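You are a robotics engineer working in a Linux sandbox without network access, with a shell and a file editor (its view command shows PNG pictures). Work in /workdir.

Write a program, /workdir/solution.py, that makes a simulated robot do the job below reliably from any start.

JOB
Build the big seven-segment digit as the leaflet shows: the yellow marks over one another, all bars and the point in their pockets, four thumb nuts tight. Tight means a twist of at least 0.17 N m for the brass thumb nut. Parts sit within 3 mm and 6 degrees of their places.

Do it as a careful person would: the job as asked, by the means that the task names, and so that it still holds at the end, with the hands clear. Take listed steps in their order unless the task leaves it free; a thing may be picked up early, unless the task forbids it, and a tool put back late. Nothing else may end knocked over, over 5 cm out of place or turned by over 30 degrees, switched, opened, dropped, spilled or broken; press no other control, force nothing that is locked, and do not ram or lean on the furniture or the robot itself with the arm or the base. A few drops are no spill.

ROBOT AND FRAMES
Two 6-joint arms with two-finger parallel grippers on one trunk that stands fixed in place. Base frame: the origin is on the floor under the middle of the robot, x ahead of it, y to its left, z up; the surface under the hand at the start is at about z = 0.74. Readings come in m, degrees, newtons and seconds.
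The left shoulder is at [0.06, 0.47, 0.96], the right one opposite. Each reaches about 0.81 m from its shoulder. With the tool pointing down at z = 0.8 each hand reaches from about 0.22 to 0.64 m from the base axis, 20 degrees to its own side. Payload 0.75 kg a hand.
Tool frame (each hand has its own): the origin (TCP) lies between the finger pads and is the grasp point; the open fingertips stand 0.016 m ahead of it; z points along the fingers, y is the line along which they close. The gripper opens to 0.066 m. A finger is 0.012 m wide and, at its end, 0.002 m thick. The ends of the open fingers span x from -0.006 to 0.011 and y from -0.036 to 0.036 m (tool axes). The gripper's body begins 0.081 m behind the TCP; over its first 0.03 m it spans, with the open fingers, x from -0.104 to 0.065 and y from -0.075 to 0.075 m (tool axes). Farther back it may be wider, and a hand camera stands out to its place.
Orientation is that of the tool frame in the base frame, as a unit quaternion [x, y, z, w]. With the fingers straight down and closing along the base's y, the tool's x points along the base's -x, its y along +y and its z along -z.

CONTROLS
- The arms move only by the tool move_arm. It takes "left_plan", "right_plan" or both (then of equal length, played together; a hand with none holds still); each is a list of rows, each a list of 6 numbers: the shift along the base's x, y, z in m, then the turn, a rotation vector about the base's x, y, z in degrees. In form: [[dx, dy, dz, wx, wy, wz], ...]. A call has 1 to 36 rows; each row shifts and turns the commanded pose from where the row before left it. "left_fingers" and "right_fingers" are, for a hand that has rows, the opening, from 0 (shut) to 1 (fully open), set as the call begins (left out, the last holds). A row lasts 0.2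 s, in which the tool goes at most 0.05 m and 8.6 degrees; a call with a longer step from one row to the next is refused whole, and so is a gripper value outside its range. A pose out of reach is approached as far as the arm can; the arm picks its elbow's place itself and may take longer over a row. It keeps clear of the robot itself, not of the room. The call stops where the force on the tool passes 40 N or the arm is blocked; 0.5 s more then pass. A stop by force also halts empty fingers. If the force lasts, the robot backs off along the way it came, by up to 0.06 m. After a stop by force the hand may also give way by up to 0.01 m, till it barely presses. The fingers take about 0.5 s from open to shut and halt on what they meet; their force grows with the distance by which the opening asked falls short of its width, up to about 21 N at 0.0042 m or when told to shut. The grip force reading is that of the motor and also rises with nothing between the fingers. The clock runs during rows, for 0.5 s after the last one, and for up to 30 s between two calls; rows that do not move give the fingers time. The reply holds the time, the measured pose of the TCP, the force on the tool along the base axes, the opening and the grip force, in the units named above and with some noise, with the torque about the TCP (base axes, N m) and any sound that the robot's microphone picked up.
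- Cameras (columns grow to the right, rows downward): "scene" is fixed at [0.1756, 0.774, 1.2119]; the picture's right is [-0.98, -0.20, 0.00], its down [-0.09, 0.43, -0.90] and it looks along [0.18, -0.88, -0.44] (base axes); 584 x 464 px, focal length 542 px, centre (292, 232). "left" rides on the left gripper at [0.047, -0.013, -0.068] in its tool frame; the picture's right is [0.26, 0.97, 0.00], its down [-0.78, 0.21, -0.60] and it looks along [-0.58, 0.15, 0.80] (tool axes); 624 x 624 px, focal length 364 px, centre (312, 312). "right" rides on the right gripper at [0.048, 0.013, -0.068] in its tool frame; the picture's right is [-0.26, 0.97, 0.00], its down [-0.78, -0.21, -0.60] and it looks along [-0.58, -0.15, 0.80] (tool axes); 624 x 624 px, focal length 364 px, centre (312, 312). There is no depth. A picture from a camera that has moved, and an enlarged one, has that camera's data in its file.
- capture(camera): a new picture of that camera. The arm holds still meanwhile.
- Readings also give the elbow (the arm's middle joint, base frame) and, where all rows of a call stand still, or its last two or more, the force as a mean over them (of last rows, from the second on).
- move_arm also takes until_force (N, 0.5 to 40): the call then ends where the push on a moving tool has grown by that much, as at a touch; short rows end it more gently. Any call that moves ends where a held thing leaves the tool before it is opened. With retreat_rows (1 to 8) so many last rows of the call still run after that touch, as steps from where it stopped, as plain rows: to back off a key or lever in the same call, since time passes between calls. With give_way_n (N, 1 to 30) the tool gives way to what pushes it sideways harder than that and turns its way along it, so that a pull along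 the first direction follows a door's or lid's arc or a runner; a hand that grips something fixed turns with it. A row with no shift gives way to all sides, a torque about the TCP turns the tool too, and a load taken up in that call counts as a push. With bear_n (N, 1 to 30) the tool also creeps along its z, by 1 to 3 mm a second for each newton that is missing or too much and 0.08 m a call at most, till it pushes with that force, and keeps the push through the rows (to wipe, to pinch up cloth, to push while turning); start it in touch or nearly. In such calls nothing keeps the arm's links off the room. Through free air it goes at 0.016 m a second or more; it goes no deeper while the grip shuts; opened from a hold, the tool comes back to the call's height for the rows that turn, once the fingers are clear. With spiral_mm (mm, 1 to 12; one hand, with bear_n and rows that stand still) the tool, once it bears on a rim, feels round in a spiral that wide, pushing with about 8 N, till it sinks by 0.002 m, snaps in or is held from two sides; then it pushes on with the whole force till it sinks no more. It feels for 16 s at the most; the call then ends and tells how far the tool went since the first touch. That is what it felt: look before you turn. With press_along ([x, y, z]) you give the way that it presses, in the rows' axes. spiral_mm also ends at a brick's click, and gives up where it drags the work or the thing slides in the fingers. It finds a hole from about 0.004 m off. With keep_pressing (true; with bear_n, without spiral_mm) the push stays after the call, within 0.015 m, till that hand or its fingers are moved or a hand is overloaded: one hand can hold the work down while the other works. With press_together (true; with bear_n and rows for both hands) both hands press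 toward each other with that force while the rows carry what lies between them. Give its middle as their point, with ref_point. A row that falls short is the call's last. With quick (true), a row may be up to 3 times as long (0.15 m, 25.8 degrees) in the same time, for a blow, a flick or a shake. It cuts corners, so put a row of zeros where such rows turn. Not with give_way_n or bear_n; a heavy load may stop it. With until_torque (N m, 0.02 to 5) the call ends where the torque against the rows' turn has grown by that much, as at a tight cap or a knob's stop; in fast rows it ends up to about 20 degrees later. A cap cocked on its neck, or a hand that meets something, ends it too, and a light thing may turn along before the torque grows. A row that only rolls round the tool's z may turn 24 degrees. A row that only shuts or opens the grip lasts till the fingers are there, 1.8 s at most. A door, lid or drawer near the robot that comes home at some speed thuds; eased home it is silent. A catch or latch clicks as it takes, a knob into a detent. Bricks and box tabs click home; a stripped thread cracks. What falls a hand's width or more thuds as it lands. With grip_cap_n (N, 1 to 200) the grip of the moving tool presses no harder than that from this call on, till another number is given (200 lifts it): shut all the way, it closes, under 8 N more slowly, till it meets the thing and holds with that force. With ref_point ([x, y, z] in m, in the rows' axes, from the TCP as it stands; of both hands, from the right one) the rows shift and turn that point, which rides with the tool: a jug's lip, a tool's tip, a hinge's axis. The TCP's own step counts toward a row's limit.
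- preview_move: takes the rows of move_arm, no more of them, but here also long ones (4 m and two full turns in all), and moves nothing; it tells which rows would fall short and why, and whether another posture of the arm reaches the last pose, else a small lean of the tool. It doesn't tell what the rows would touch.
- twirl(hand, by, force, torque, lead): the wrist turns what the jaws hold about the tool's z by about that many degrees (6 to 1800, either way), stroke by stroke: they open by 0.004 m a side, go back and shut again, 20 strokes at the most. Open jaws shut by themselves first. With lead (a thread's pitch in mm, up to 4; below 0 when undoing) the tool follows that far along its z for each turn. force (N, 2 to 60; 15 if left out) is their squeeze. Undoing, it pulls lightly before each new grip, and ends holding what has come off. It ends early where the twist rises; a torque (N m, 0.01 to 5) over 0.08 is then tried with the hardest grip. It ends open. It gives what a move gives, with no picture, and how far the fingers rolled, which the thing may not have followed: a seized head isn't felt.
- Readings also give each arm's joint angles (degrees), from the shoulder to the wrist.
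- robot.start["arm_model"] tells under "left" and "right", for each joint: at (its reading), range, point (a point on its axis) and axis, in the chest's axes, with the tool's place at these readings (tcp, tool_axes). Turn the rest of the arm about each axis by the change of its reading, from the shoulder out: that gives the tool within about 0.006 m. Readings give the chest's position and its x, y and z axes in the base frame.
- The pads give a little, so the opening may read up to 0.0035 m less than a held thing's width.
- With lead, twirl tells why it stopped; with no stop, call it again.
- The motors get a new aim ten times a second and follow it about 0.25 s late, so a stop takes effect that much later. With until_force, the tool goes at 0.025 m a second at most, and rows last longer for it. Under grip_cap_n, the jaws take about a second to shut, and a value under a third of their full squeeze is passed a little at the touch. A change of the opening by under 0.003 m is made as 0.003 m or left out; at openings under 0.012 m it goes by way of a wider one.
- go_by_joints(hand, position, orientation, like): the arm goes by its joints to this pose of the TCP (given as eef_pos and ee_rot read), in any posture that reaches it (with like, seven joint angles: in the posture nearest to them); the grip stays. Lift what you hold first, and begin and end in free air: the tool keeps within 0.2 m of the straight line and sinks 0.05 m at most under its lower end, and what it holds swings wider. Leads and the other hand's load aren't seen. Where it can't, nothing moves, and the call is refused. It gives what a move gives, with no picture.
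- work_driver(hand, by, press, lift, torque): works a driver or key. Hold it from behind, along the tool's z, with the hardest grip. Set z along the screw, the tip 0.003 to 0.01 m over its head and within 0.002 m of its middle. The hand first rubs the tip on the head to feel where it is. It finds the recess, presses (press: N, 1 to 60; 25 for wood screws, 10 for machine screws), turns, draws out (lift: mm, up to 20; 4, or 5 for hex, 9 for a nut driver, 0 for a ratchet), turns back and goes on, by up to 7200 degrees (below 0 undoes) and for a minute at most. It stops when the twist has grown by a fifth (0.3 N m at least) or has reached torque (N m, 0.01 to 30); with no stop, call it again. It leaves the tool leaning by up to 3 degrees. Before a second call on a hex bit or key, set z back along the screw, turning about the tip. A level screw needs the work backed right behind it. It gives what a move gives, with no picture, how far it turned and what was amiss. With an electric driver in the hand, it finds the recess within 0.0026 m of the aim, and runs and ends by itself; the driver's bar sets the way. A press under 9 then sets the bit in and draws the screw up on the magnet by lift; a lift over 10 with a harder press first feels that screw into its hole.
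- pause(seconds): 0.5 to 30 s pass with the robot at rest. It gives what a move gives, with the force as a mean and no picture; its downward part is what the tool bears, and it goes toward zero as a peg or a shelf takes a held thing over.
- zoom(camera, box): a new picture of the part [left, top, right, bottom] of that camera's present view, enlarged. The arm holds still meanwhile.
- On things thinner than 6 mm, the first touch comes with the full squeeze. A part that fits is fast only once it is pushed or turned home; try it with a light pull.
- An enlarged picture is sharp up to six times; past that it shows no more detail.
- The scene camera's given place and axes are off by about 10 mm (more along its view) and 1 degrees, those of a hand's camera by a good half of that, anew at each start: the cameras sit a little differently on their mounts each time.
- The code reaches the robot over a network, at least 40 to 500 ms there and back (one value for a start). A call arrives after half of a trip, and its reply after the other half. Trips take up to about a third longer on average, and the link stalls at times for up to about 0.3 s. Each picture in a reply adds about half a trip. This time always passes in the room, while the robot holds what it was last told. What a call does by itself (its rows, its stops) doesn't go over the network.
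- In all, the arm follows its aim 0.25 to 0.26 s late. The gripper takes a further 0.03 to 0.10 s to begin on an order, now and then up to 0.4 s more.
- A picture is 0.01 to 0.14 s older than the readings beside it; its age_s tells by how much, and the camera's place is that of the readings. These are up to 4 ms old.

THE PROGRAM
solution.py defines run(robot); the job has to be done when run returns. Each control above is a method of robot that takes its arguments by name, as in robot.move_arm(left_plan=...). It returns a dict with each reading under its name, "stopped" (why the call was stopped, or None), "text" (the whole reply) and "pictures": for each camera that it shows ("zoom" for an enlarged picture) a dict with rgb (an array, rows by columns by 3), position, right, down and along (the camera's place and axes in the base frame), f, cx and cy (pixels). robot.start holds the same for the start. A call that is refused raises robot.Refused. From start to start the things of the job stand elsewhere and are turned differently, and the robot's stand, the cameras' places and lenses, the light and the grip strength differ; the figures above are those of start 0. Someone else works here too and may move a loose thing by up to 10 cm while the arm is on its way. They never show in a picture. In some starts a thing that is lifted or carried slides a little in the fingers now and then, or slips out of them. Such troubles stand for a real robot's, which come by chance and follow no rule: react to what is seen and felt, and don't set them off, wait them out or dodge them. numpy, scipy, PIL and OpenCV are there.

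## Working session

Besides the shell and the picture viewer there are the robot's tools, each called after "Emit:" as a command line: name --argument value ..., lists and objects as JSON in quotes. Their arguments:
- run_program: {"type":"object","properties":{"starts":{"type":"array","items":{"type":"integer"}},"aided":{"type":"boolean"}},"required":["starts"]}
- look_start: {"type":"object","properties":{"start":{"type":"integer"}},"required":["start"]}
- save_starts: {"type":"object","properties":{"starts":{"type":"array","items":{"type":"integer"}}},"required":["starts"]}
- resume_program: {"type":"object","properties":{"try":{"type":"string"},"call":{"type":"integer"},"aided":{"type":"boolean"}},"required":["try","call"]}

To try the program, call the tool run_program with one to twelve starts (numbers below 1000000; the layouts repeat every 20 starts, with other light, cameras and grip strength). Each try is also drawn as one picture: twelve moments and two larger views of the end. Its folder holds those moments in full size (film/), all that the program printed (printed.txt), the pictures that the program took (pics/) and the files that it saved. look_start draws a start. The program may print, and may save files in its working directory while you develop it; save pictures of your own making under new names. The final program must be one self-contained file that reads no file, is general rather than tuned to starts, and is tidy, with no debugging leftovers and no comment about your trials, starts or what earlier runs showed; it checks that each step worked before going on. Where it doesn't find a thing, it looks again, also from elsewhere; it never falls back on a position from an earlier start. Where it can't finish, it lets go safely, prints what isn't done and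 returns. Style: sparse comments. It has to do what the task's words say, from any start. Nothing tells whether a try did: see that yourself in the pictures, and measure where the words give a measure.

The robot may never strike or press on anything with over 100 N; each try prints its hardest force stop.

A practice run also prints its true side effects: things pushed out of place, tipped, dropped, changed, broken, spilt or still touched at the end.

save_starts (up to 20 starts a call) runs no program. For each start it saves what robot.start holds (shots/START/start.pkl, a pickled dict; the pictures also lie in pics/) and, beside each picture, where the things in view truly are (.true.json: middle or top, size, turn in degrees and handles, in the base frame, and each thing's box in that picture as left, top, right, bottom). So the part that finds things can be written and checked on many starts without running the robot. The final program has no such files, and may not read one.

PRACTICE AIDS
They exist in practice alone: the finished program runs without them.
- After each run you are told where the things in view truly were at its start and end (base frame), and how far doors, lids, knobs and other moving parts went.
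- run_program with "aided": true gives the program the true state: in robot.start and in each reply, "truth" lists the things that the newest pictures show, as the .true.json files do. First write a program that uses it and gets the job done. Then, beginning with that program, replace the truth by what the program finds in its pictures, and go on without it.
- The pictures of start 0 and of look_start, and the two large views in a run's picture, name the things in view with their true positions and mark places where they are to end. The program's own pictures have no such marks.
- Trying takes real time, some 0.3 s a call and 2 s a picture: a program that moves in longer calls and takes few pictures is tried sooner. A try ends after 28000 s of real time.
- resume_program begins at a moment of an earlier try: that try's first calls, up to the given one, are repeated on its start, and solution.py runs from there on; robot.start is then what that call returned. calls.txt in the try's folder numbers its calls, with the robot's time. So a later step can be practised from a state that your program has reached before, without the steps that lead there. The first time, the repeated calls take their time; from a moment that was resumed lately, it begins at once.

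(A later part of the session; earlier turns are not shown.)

View /workdir/view/sheet0.jpg

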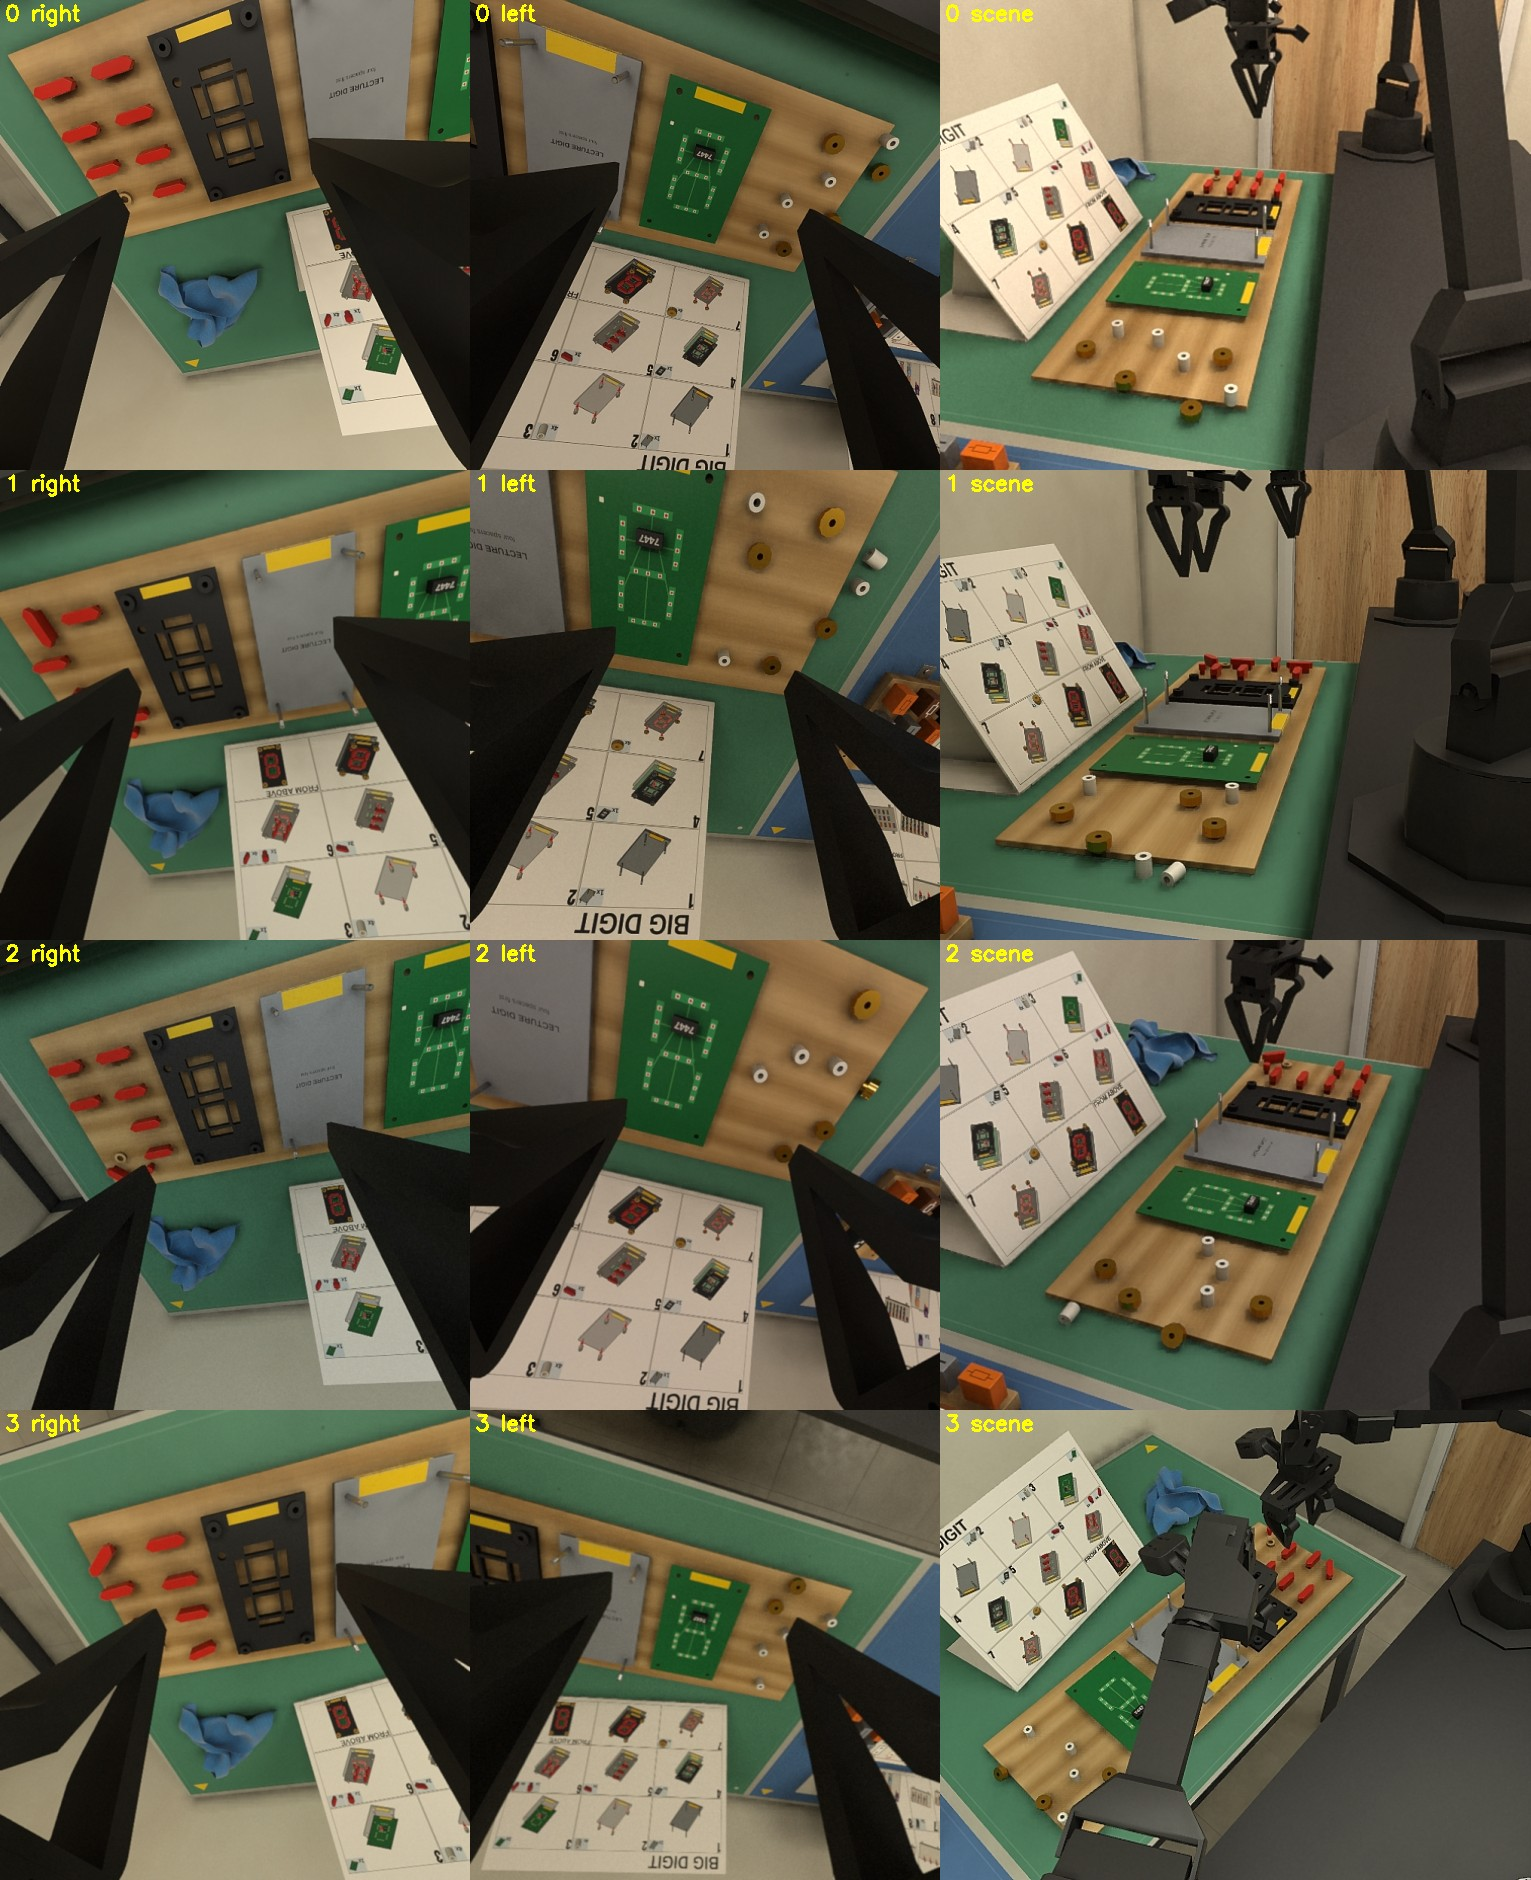

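View /workdir/view/sheet1.jpg

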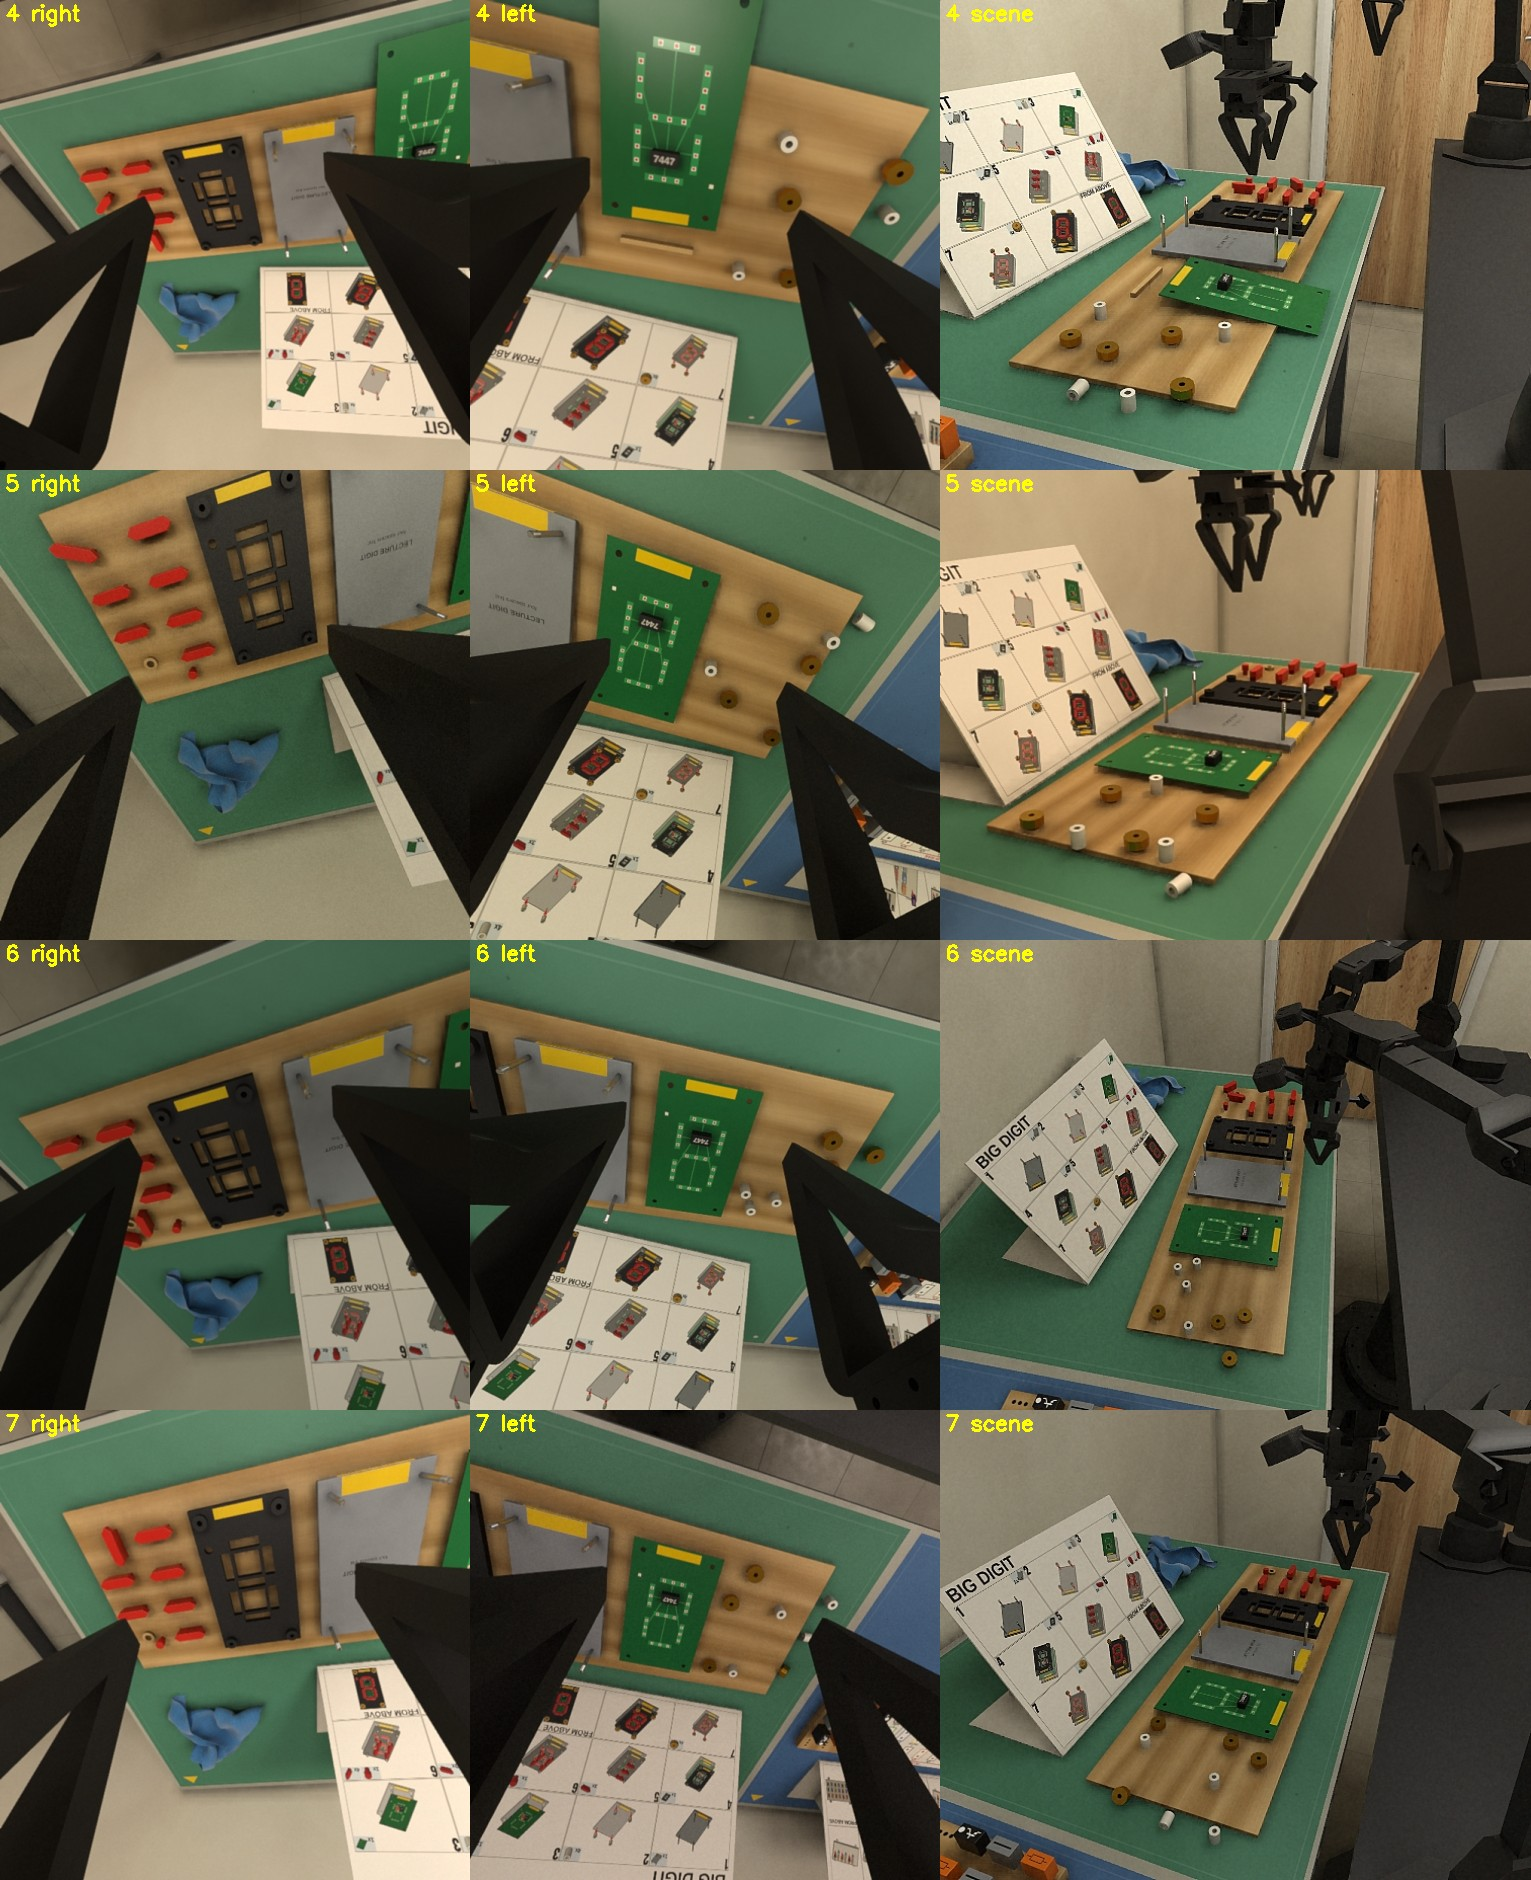

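View /workdir/view/sheet2.jpg

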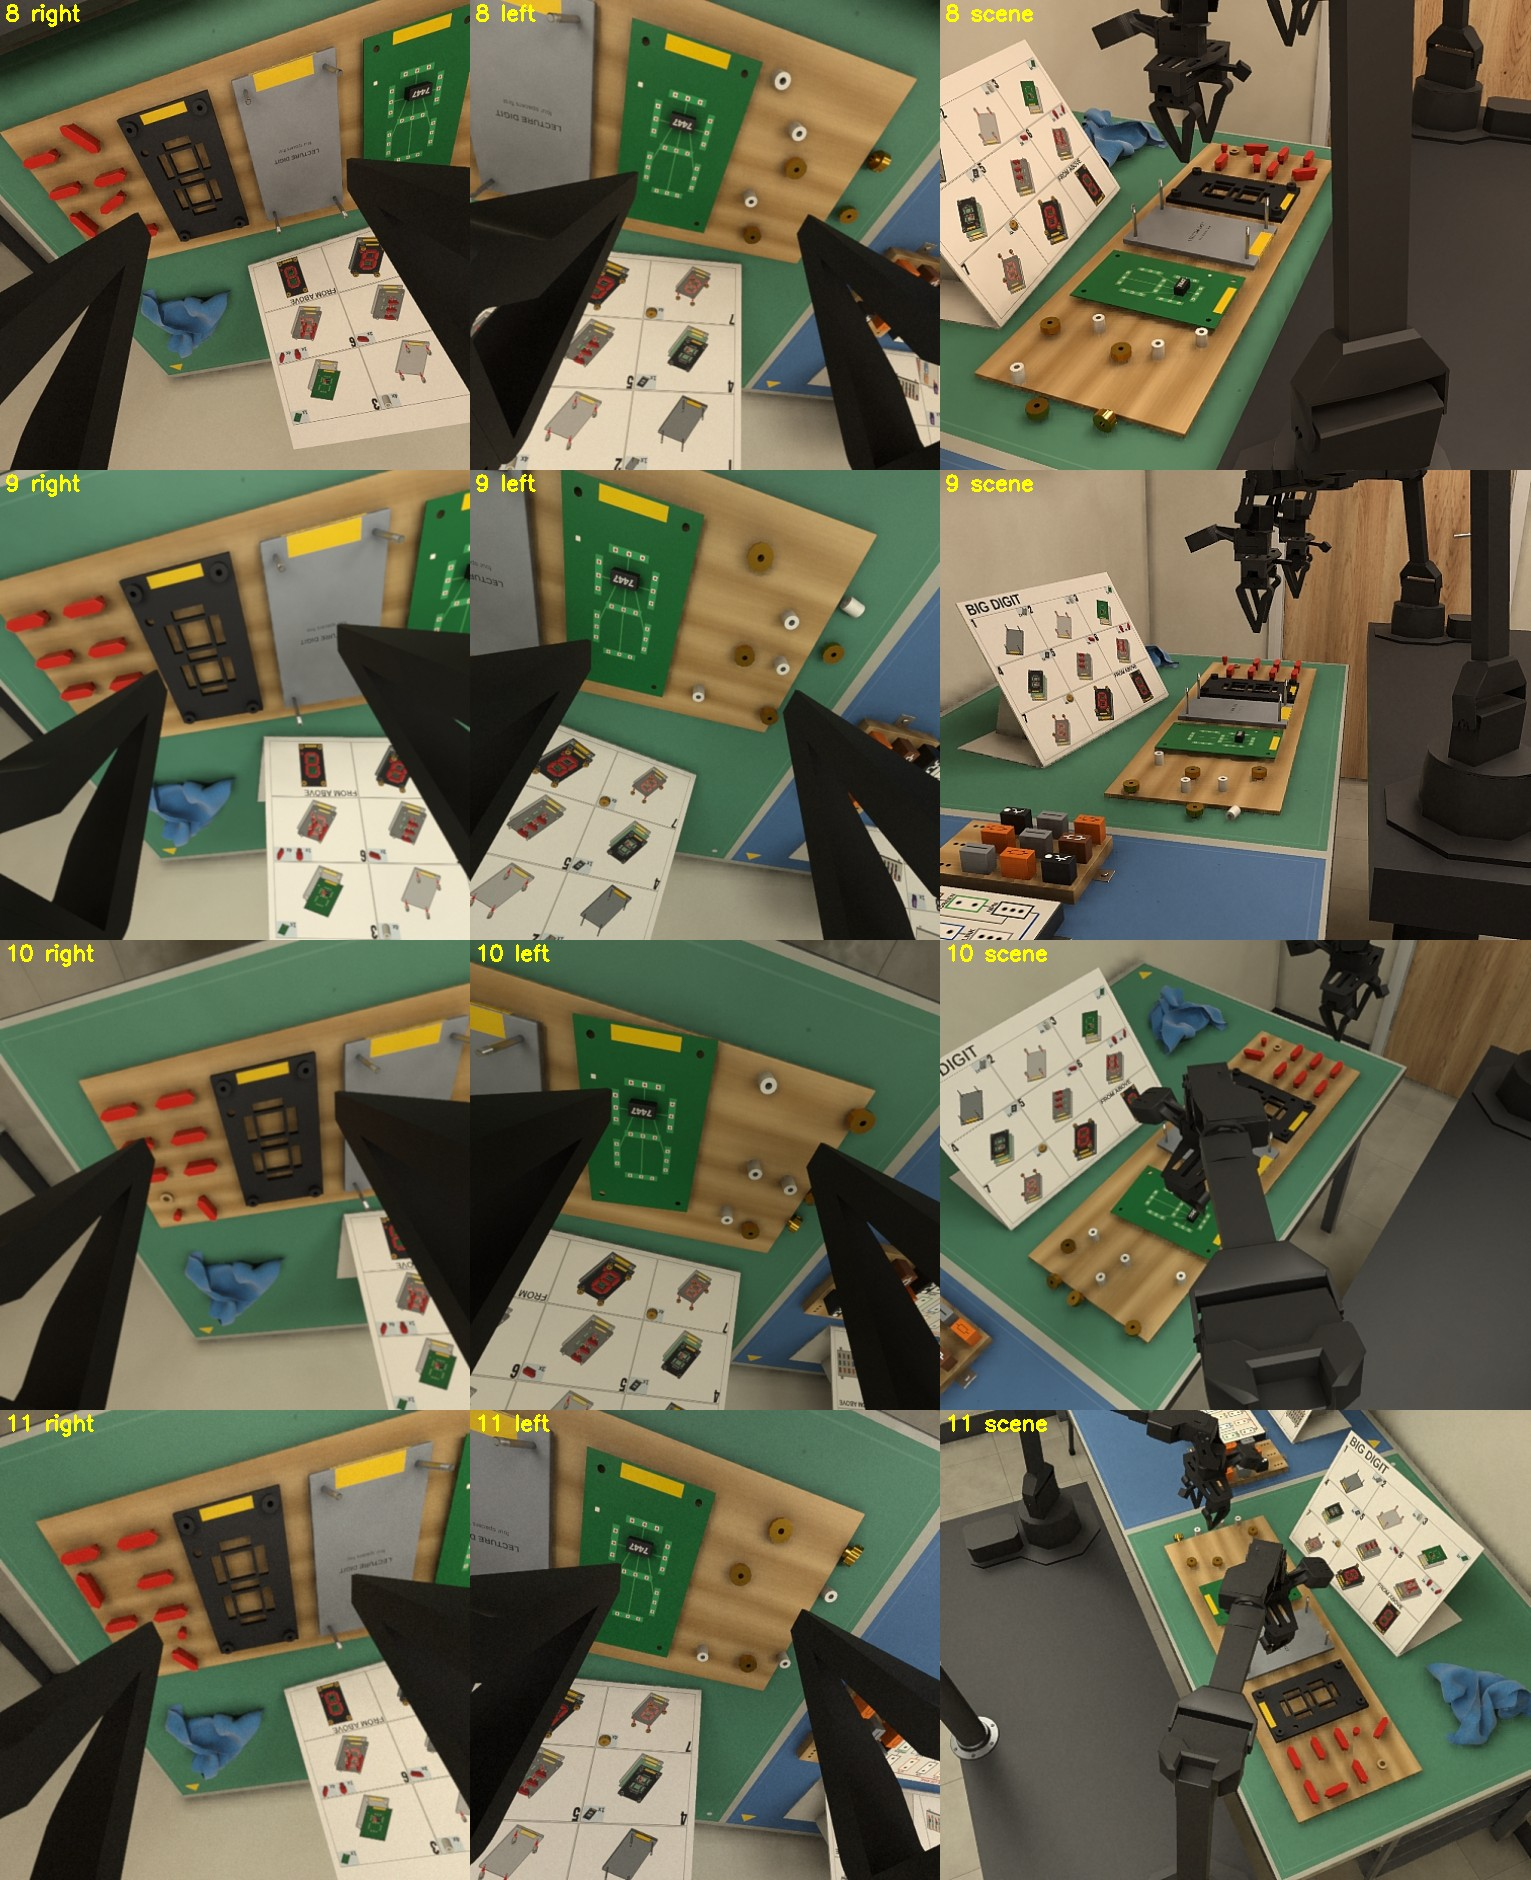

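View /workdir/view/sheet3.jpg

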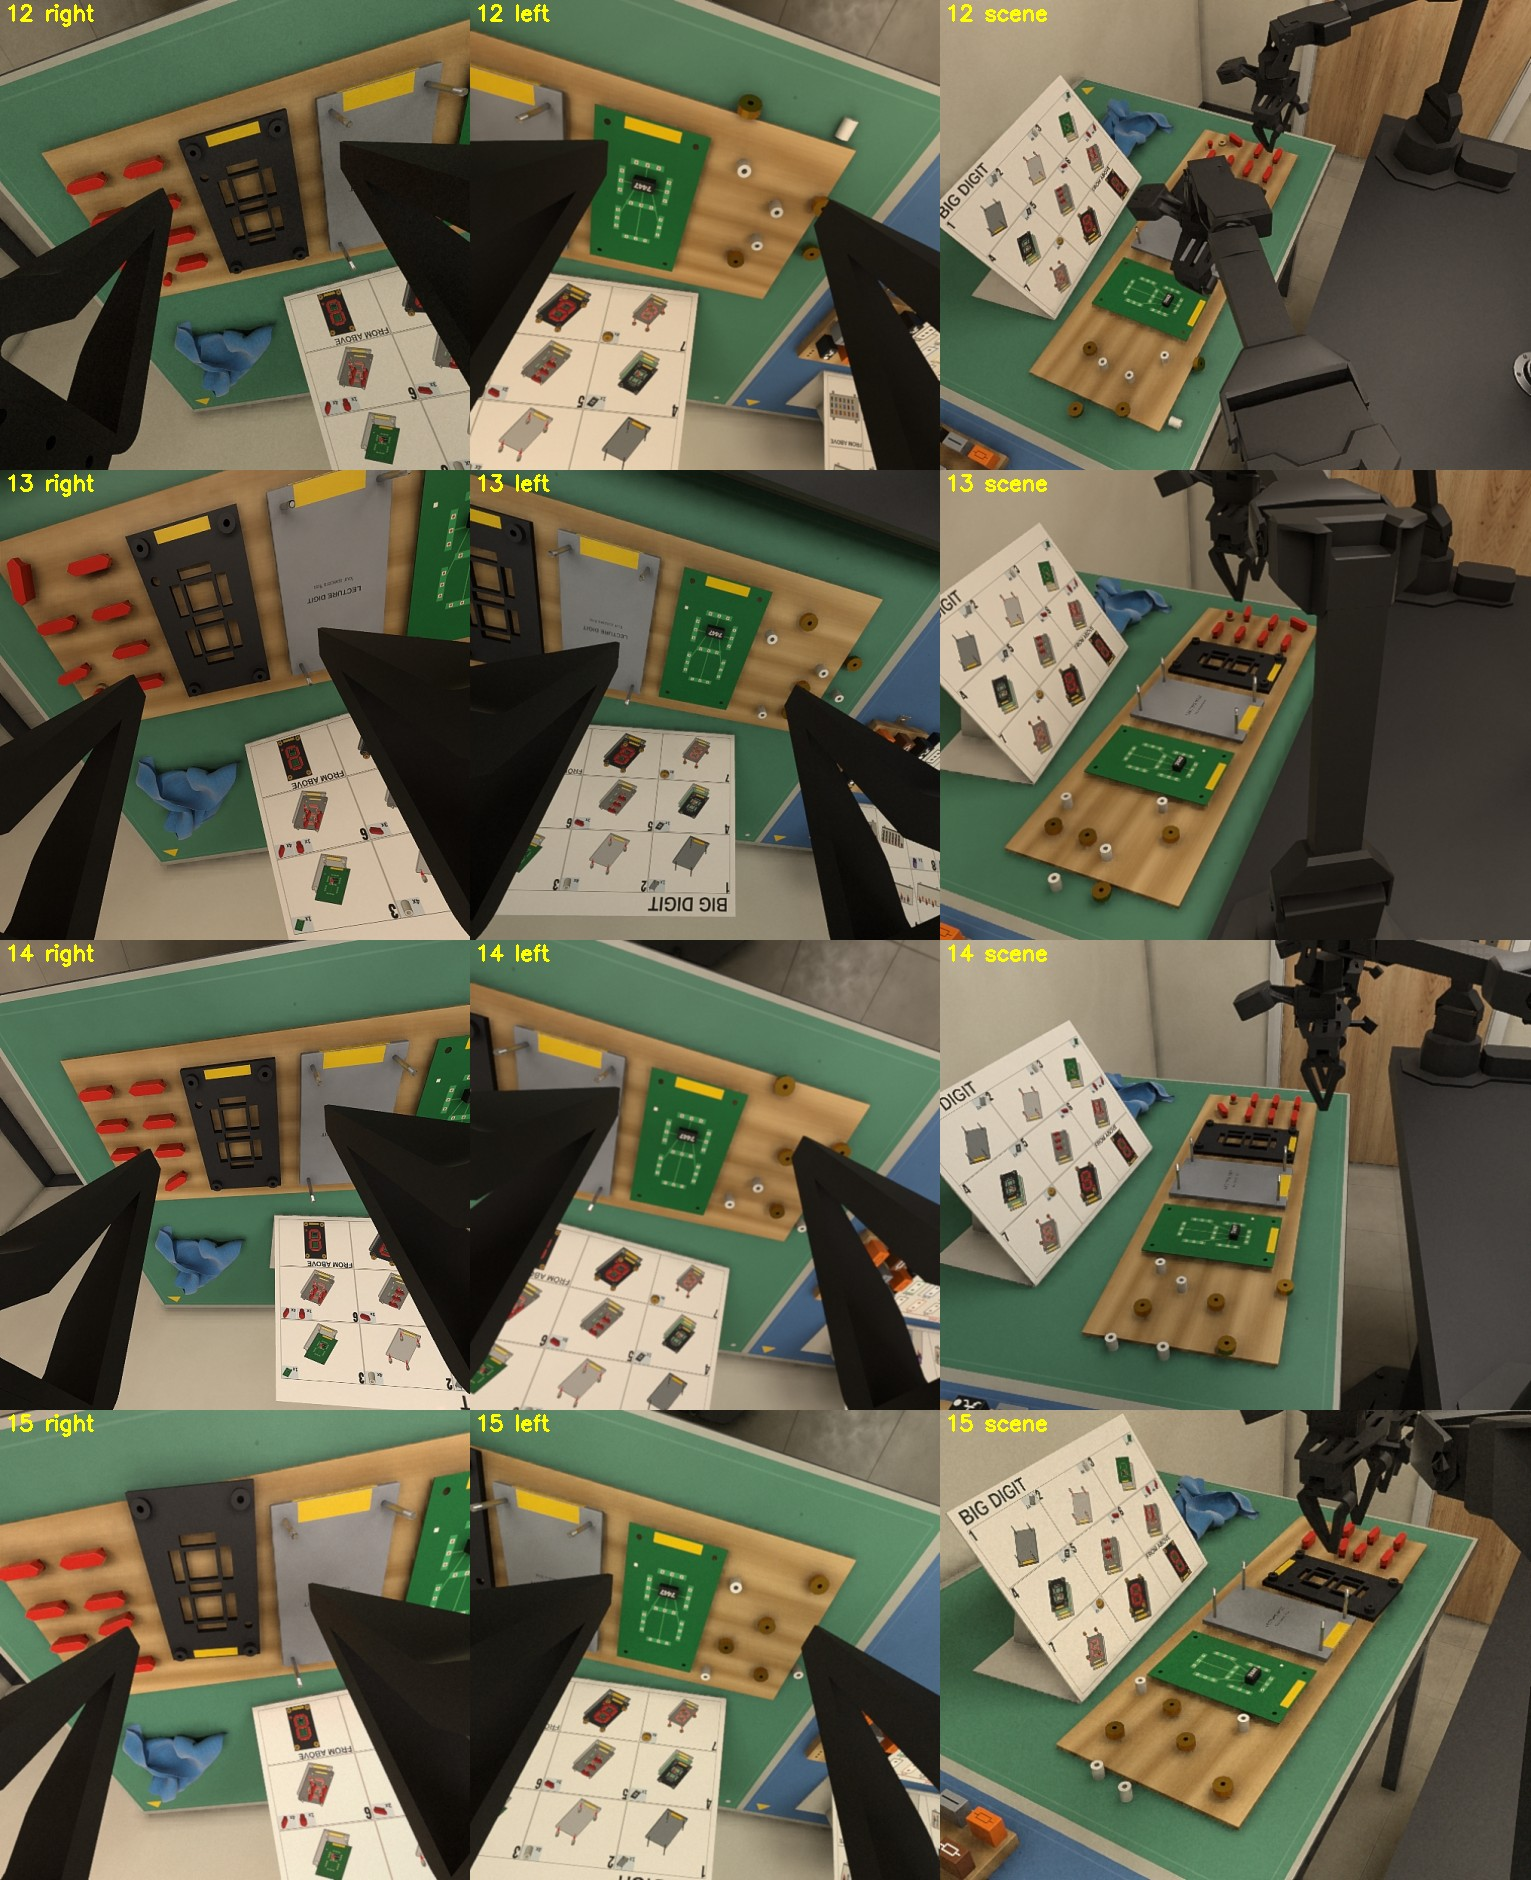

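View /workdir/view/sheet4.jpg

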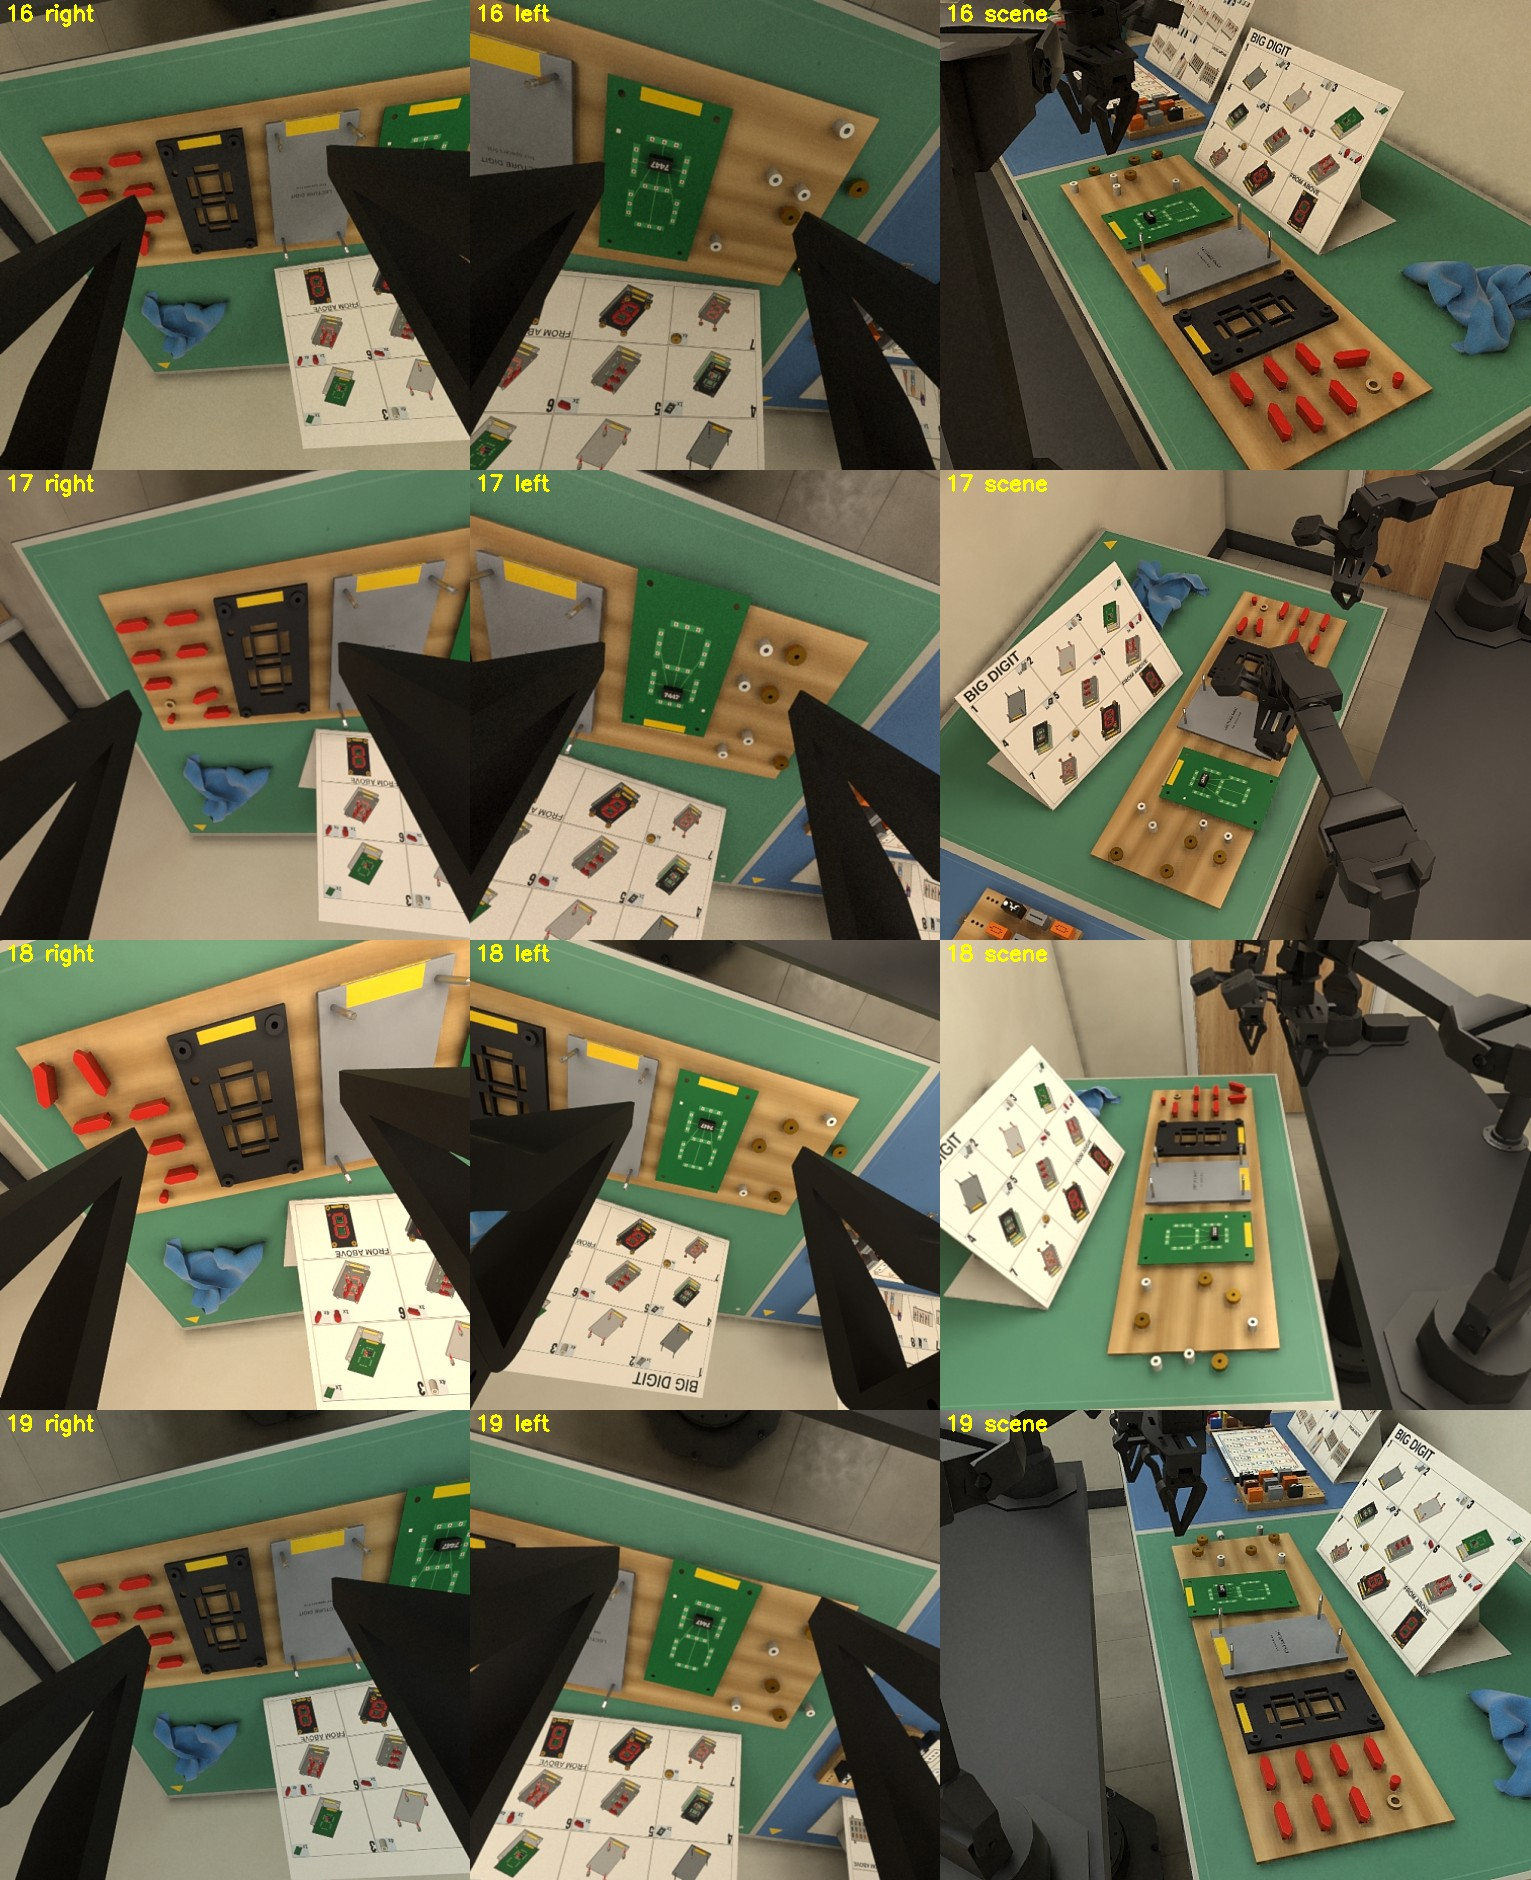

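```bash
cd /workdir; cat > solution.py <<'E'
import numpy as np, pickle, time, os
from scipy.spatial.transform import Rotation as Rot

def run(robot):
    print(os.getcwd(), os.listdir('.'))
    print([m for m in dir(robot) if not m.startswith('_')])
    print(robot.start.keys())
    print(robot.start.get('truth'))
    for box in ([0,70,210,330],[10,130,110,210],[60,110,160,190],[20,190,120,270],[80,170,180,250],[60,240,160,320],[120,180,220,260],[190,195,340,275],[160,245,330,320],[220,155,360,230]):
        r=robot.zoom(camera='scene',box=box)
    print(r['text']); print({k:(v if k!='rgb' else v.shape) for k,v in r['pictures']['zoom'].items()})
    for box in ([80,320,380,620],[30,0,240,210],[220,90,420,330],[400,150,580,330]):
        r=robot.zoom(camera='left',box=box)
    for box in ([180,0,400,280],[30,50,250,290]):
        r=robot.zoom(camera='right',box=box)
    print(r['text']); print({k:(v if k!='rgb' else v.shape) for k,v in r['pictures']['zoom'].items()})
    r=robot.move_arm(left_plan=[[0,0.02,0,0,0,0]]*5)
    print(r['text']); print(r.keys(), r['pictures'].keys())
E
```

```text
(no output)
```

Emit:
run_program --starts '[0]' --aided true

```text
start 0: the program ran to its end; ended at 4 s after 17 calls; force stops 0; side effects: none; picture: runs/003_start0/film.png
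truly, at the start (base frame, m): green lamp board middle [0.385, 0.075, 0.765], turned -90.0 degrees; black reflector middle [0.385, -0.235, 0.759], turned -90.0 degrees; red decimal point middle [0.452, -0.435, 0.76], turned 37.0 degrees; red segment bar middle [0.295, -0.345, 0.76], turned -90.0 degrees; red segment bar middle [0.295, -0.42, 0.76], turned -90.0 degrees; red segment bar middle [0.347, -0.345, 0.76], turned -90.0 degrees; red segment bar middle [0.347, -0.42, 0.76], turned -90.0 degrees; red segment bar middle [0.399, -0.345, 0.76], turned -90.0 degrees; red segment bar middle [0.399, -0.42, 0.76], turned -90.0 degrees; red segment bar middle [0.451, -0.345, 0.76], turned -90.0 degrees; white spacer middle [0.385, 0.21, 0.759], turned -107.0 degrees; white spacer middle [0.445, 0.201, 0.759], turned 56.0 degrees; white spacer middle [0.338, 0.251, 0.759], turned -104.0 degrees; white spacer middle [0.269, 0.297, 0.759], turned -108.0 degrees; brass thumb nut middle [0.293, 0.231, 0.756], turned 104.0 degrees; brass thumb nut middle [0.31, 0.321, 0.747], turned -73.0 degrees
truly, at the end (base frame, m): green lamp board middle [0.385, 0.075, 0.765], turned -90.0 degrees; black reflector middle [0.385, -0.235, 0.759], turned -90.0 degrees; red decimal point middle [0.452, -0.435, 0.76], turned 37.0 degrees; red segment bar middle [0.295, -0.345, 0.76], turned -90.0 degrees; red segment bar middle [0.295, -0.42, 0.76], turned -90.0 degrees; red segment bar middle [0.347, -0.345, 0.76], turned -90.0 degrees; red segment bar middle [0.347, -0.42, 0.76], turned -90.0 degrees; red segment bar middle [0.399, -0.345, 0.76], turned -90.0 degrees; red segment bar middle [0.399, -0.42, 0.76], turned -90.0 degrees; red segment bar middle [0.451, -0.345, 0.76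], turned -90.0 degrees; white spacer middle [0.385, 0.21, 0.759], turned -107.0 degrees; white spacer middle [0.445, 0.201, 0.759], turned 56.0 degrees; white spacer middle [0.338, 0.251, 0.759], turned -104.0 degrees; white spacer middle [0.269, 0.297, 0.759], turned -108.0 degrees; brass thumb nut middle [0.293, 0.231, 0.756], turned 104.0 degrees; brass thumb nut middle [0.31, 0.321, 0.747], turned -73.0 degrees
 [0.445, 0.201, 0.759], 'size': [0.015, 0.015, 0.02], 'yaw': 56.0, 'tilt': 0, 'foot_top_z': [0.749, 0.769]}, {'name': 'white spacer', 'centre': [0.338, 0.251, 0.759], 'size': [0.015, 0.015, 0.02], 'yaw': -104.0, 'tilt': 0, 'foot_top_z': [0.749, 0.769]}, {'name': 'white spacer', 'centre': [0.269, 0.297, 0.759], 'size': [0.015, 0.015, 0.02], 'yaw': -108.0, 'tilt': 0, 'foot_top_z': [0.749, 0.769]}, {'name': 'brass thumb nut', 'centre': [0.293, 0.231, 0.756], 'size': [0.025, 0.025, 0.015], 'yaw': 104.0, 'tilt': 0, 'foot_top_z': [0.749, 0.764]}, {'name': 'brass thumb nut', 'centre': [0.31, 0.321, 0.747], 'size': [0.025, 0.025, 0.015], 'yaw': -73.0, 'tilt': 0, 'foot_top_z': [0.74, 0.755]}]
4.17 times; it has an f, cx and cy of its own
{'position': array([0.1756, 0.774 , 1.2119]), 'right': array([-0.9793, -0.2026,  0.    ]), 'down': array([-0.0888,  0.429 , -0.8989]), 'along': array([ 0.1821, -0.8803, -0.4381]), 'f': 2261.4, 'cx': 300.3, 'cy': 396.8, 'age_s': 0.031, 'rgb': (464, 584, 3)}
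2.60 times; it has an f, cx and cy of its own
{'position': array([ 0.3016, -0.2175,  1.1247]), 'right': array([ 0.2524,  0.9675, -0.015 ]), 'down': array([ 0.7852, -0.1957,  0.5876]), 'along': array([ 0.5656, -0.1601, -0.809 ]), 'f': 947.8, 'cx': 759.2, 'cy': 681.2, 'age_s': 0.041, 'rgb': (624, 624, 3)}
time: 4.1
left_eef_pos: [0.2843, 0.1504, 1.0434]
left_ee_rot: [0.001, 1.0, 0.01, -0.006]
left_force: [1.5, -3.8, 2.2]
left_torque: [0.03, 0.03, 0.07]
left_gripper_width: 0.0659
left_grasp_force: 0.0
left_joint angles: [55.0, 6.9, 0.0, 84.5, 0.0, 89.9, 54.8]
left_elbow: [0.1151, 0.3919, 1.251]
right_eef_pos: [0.3484, -0.2311, 1.0568]
right_ee_rot: [-0.002, 1.0, -0.006, -0.007]
right_force: [-0.8, -0.7, -0.6]
right_torque: [0.03, -0.06, -0.02]
right_gripper_width: 0.0659
right_grasp_force: 0.1
right_joint angles: [39.6, 3.7, 0.0, 86.2, 0.0, 91.3, 39.4]
right_elbow: [0.1202, -0.42, 1.2558]
left joints allow a turn about the tool's z of: [230.0, -120.0]
chest position: [-0.0001, 0.0, 0.9602]
chest axes: [[1.0, 0.0, 0.0], [0.0, 1.0, 0.0], [0.0, 0.0, 1.0]]
dict_keys(['stopped', 'text', 'time', 'left_eef_pos', 'left_ee_rot', 'left_force', 'left_torque', 'left_gripper_width', 'left_grasp_force', 'left_joint angles', 'left_elbow', 'right_eef_pos', 'right_ee_rot', 'right_force', 'right_torque', 'right_gripper_width', 'right_grasp_force', 'right_joint angles', 'right_elbow', "left joints allow a turn about the tool's z of", 'chest position', 'chest axes', 'truth', 'pictures']) dict_keys([])
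```

```bash
cd /workdir; ls -R runs/003_start0 | head -70; head -c 900 runs/003_start0/printed.txt; echo; cat runs/003_start0/calls.txt | cut -c1-200 | tail -4
cat > dev/tile.py <<'E'
import sys, numpy as np, cv2
from PIL import Image
def tile(files,out,cols=3,h=500,labels=None):
    ims=[]
    for i,f in enumerate(files):
        im=np.array(Image.open(f).convert('RGB')) if isinstance(f,str) else f.copy()
        im=cv2.resize(im,(int(im.shape[1]*h/im.shape[0]),h),interpolation=cv2.INTER_AREA if im.shape[0]>h else cv2.INTER_CUBIC)
        lab=labels[i] if labels else (f.split('/')[-1][:-4] if isinstance(f,str) else str(i))
        cv2.putText(im,lab,(5,16),0,0.55,(255,255,0),2)
        ims.append(im)
    rows=[np.hstack(ims[i:i+cols]) for i in range(0,len(ims),cols)]
    w=max(r.shape[1] for r in rows)
    rows=[np.pad(r,((0,0),(0,w-r.shape[1]),(0,0))) for r in rows]
    Image.fromarray(np.vstack(rows)).save(out,quality=88)
if __name__=='__main__':
    tile(sys.argv[4:],sys.argv[1],int(sys.argv[2]),int(sys.argv[3]))
E
python3 dev/tile.py view/a.jpg 3 420 $(ls runs/003_start0/pics/*zoom*.png | head -9)
```

```text
runs/003_start0:
calls.txt
film
film.png
pics
printed.txt
solution.py

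runs/003_start0/film:
00_0s.png
01_0s.png
02_0s.png
03_0s.png
04_0s.png
05_0s.png
06_4s.png
07_4s.png
08_4s.png
09_4s.png
10_4s.png
11_4s.png

runs/003_start0/pics:
000_left.json
000_left.png
000_right.json
000_right.png
000_scene.json
000_scene.png
001_zoom.json
001_zoom.png
002_zoom.json
002_zoom.png
003_zoom.json
003_zoom.png
004_zoom.json
004_zoom.png
005_zoom.json
005_zoom.png
006_zoom.json
006_zoom.png
007_zoom.json
007_zoom.png
008_zoom.json
008_zoom.png
009_zoom.json
009_zoom.png
010_zoom.json
010_zoom.png
011_zoom.json
011_zoom.png
012_zoom.json
012_zoom.png
013_zoom.json
013_zoom.png
014_zoom.json
014_zoom.png
015_zoom.json
015_zoom.png
016_zoom.json
016_zoom.png
/workdir/runs/003_start0 ['.link', 'solution.py', 'printed.txt', 'pics']
['Refused', 'start']
dict_keys(['stopped', 'text', 'time', 'left_eef_pos', 'left_ee_rot', 'left_force', 'left_torque', 'left_gripper_width', 'left_grasp_force', 'left_joint angles', 'left_elbow', 'right_eef_pos', 'right_ee_rot', 'right_force', 'right_torque', 'right_gripper_width', 'right_grasp_force', 'right_joint angles', 'right_elbow', 'chest position', 'chest axes', 'truth', 'pictures', 'arm_model'])
[{'name': 'green lamp board', 'centre': [0.385, 0.075, 0.765], 'size': [0.124, 0.212, 0.015], 'yaw': -90.0, 'tilt': 0, 'foot_top_z': [0.757, 0.772]}, {'name': 'black reflector', 'centre': [0.385, -0.235, 0.759], 'size': [0.124, 0.212, 0.02], 'yaw': -90.0, 'tilt': 0, 'foot_top_z': [0.749, 0.769]}, {'name': 'red decimal point', 'centre': [0.452, -0.435, 0.76], 'size': [0.014, 0.014, 0.022], 'yaw': 37.0, 'tilt': 0, 'fo
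14 2.2 s zoom
15 2.3 s zoom
16 2.5 s zoom
17 4.1 s move_arm
```

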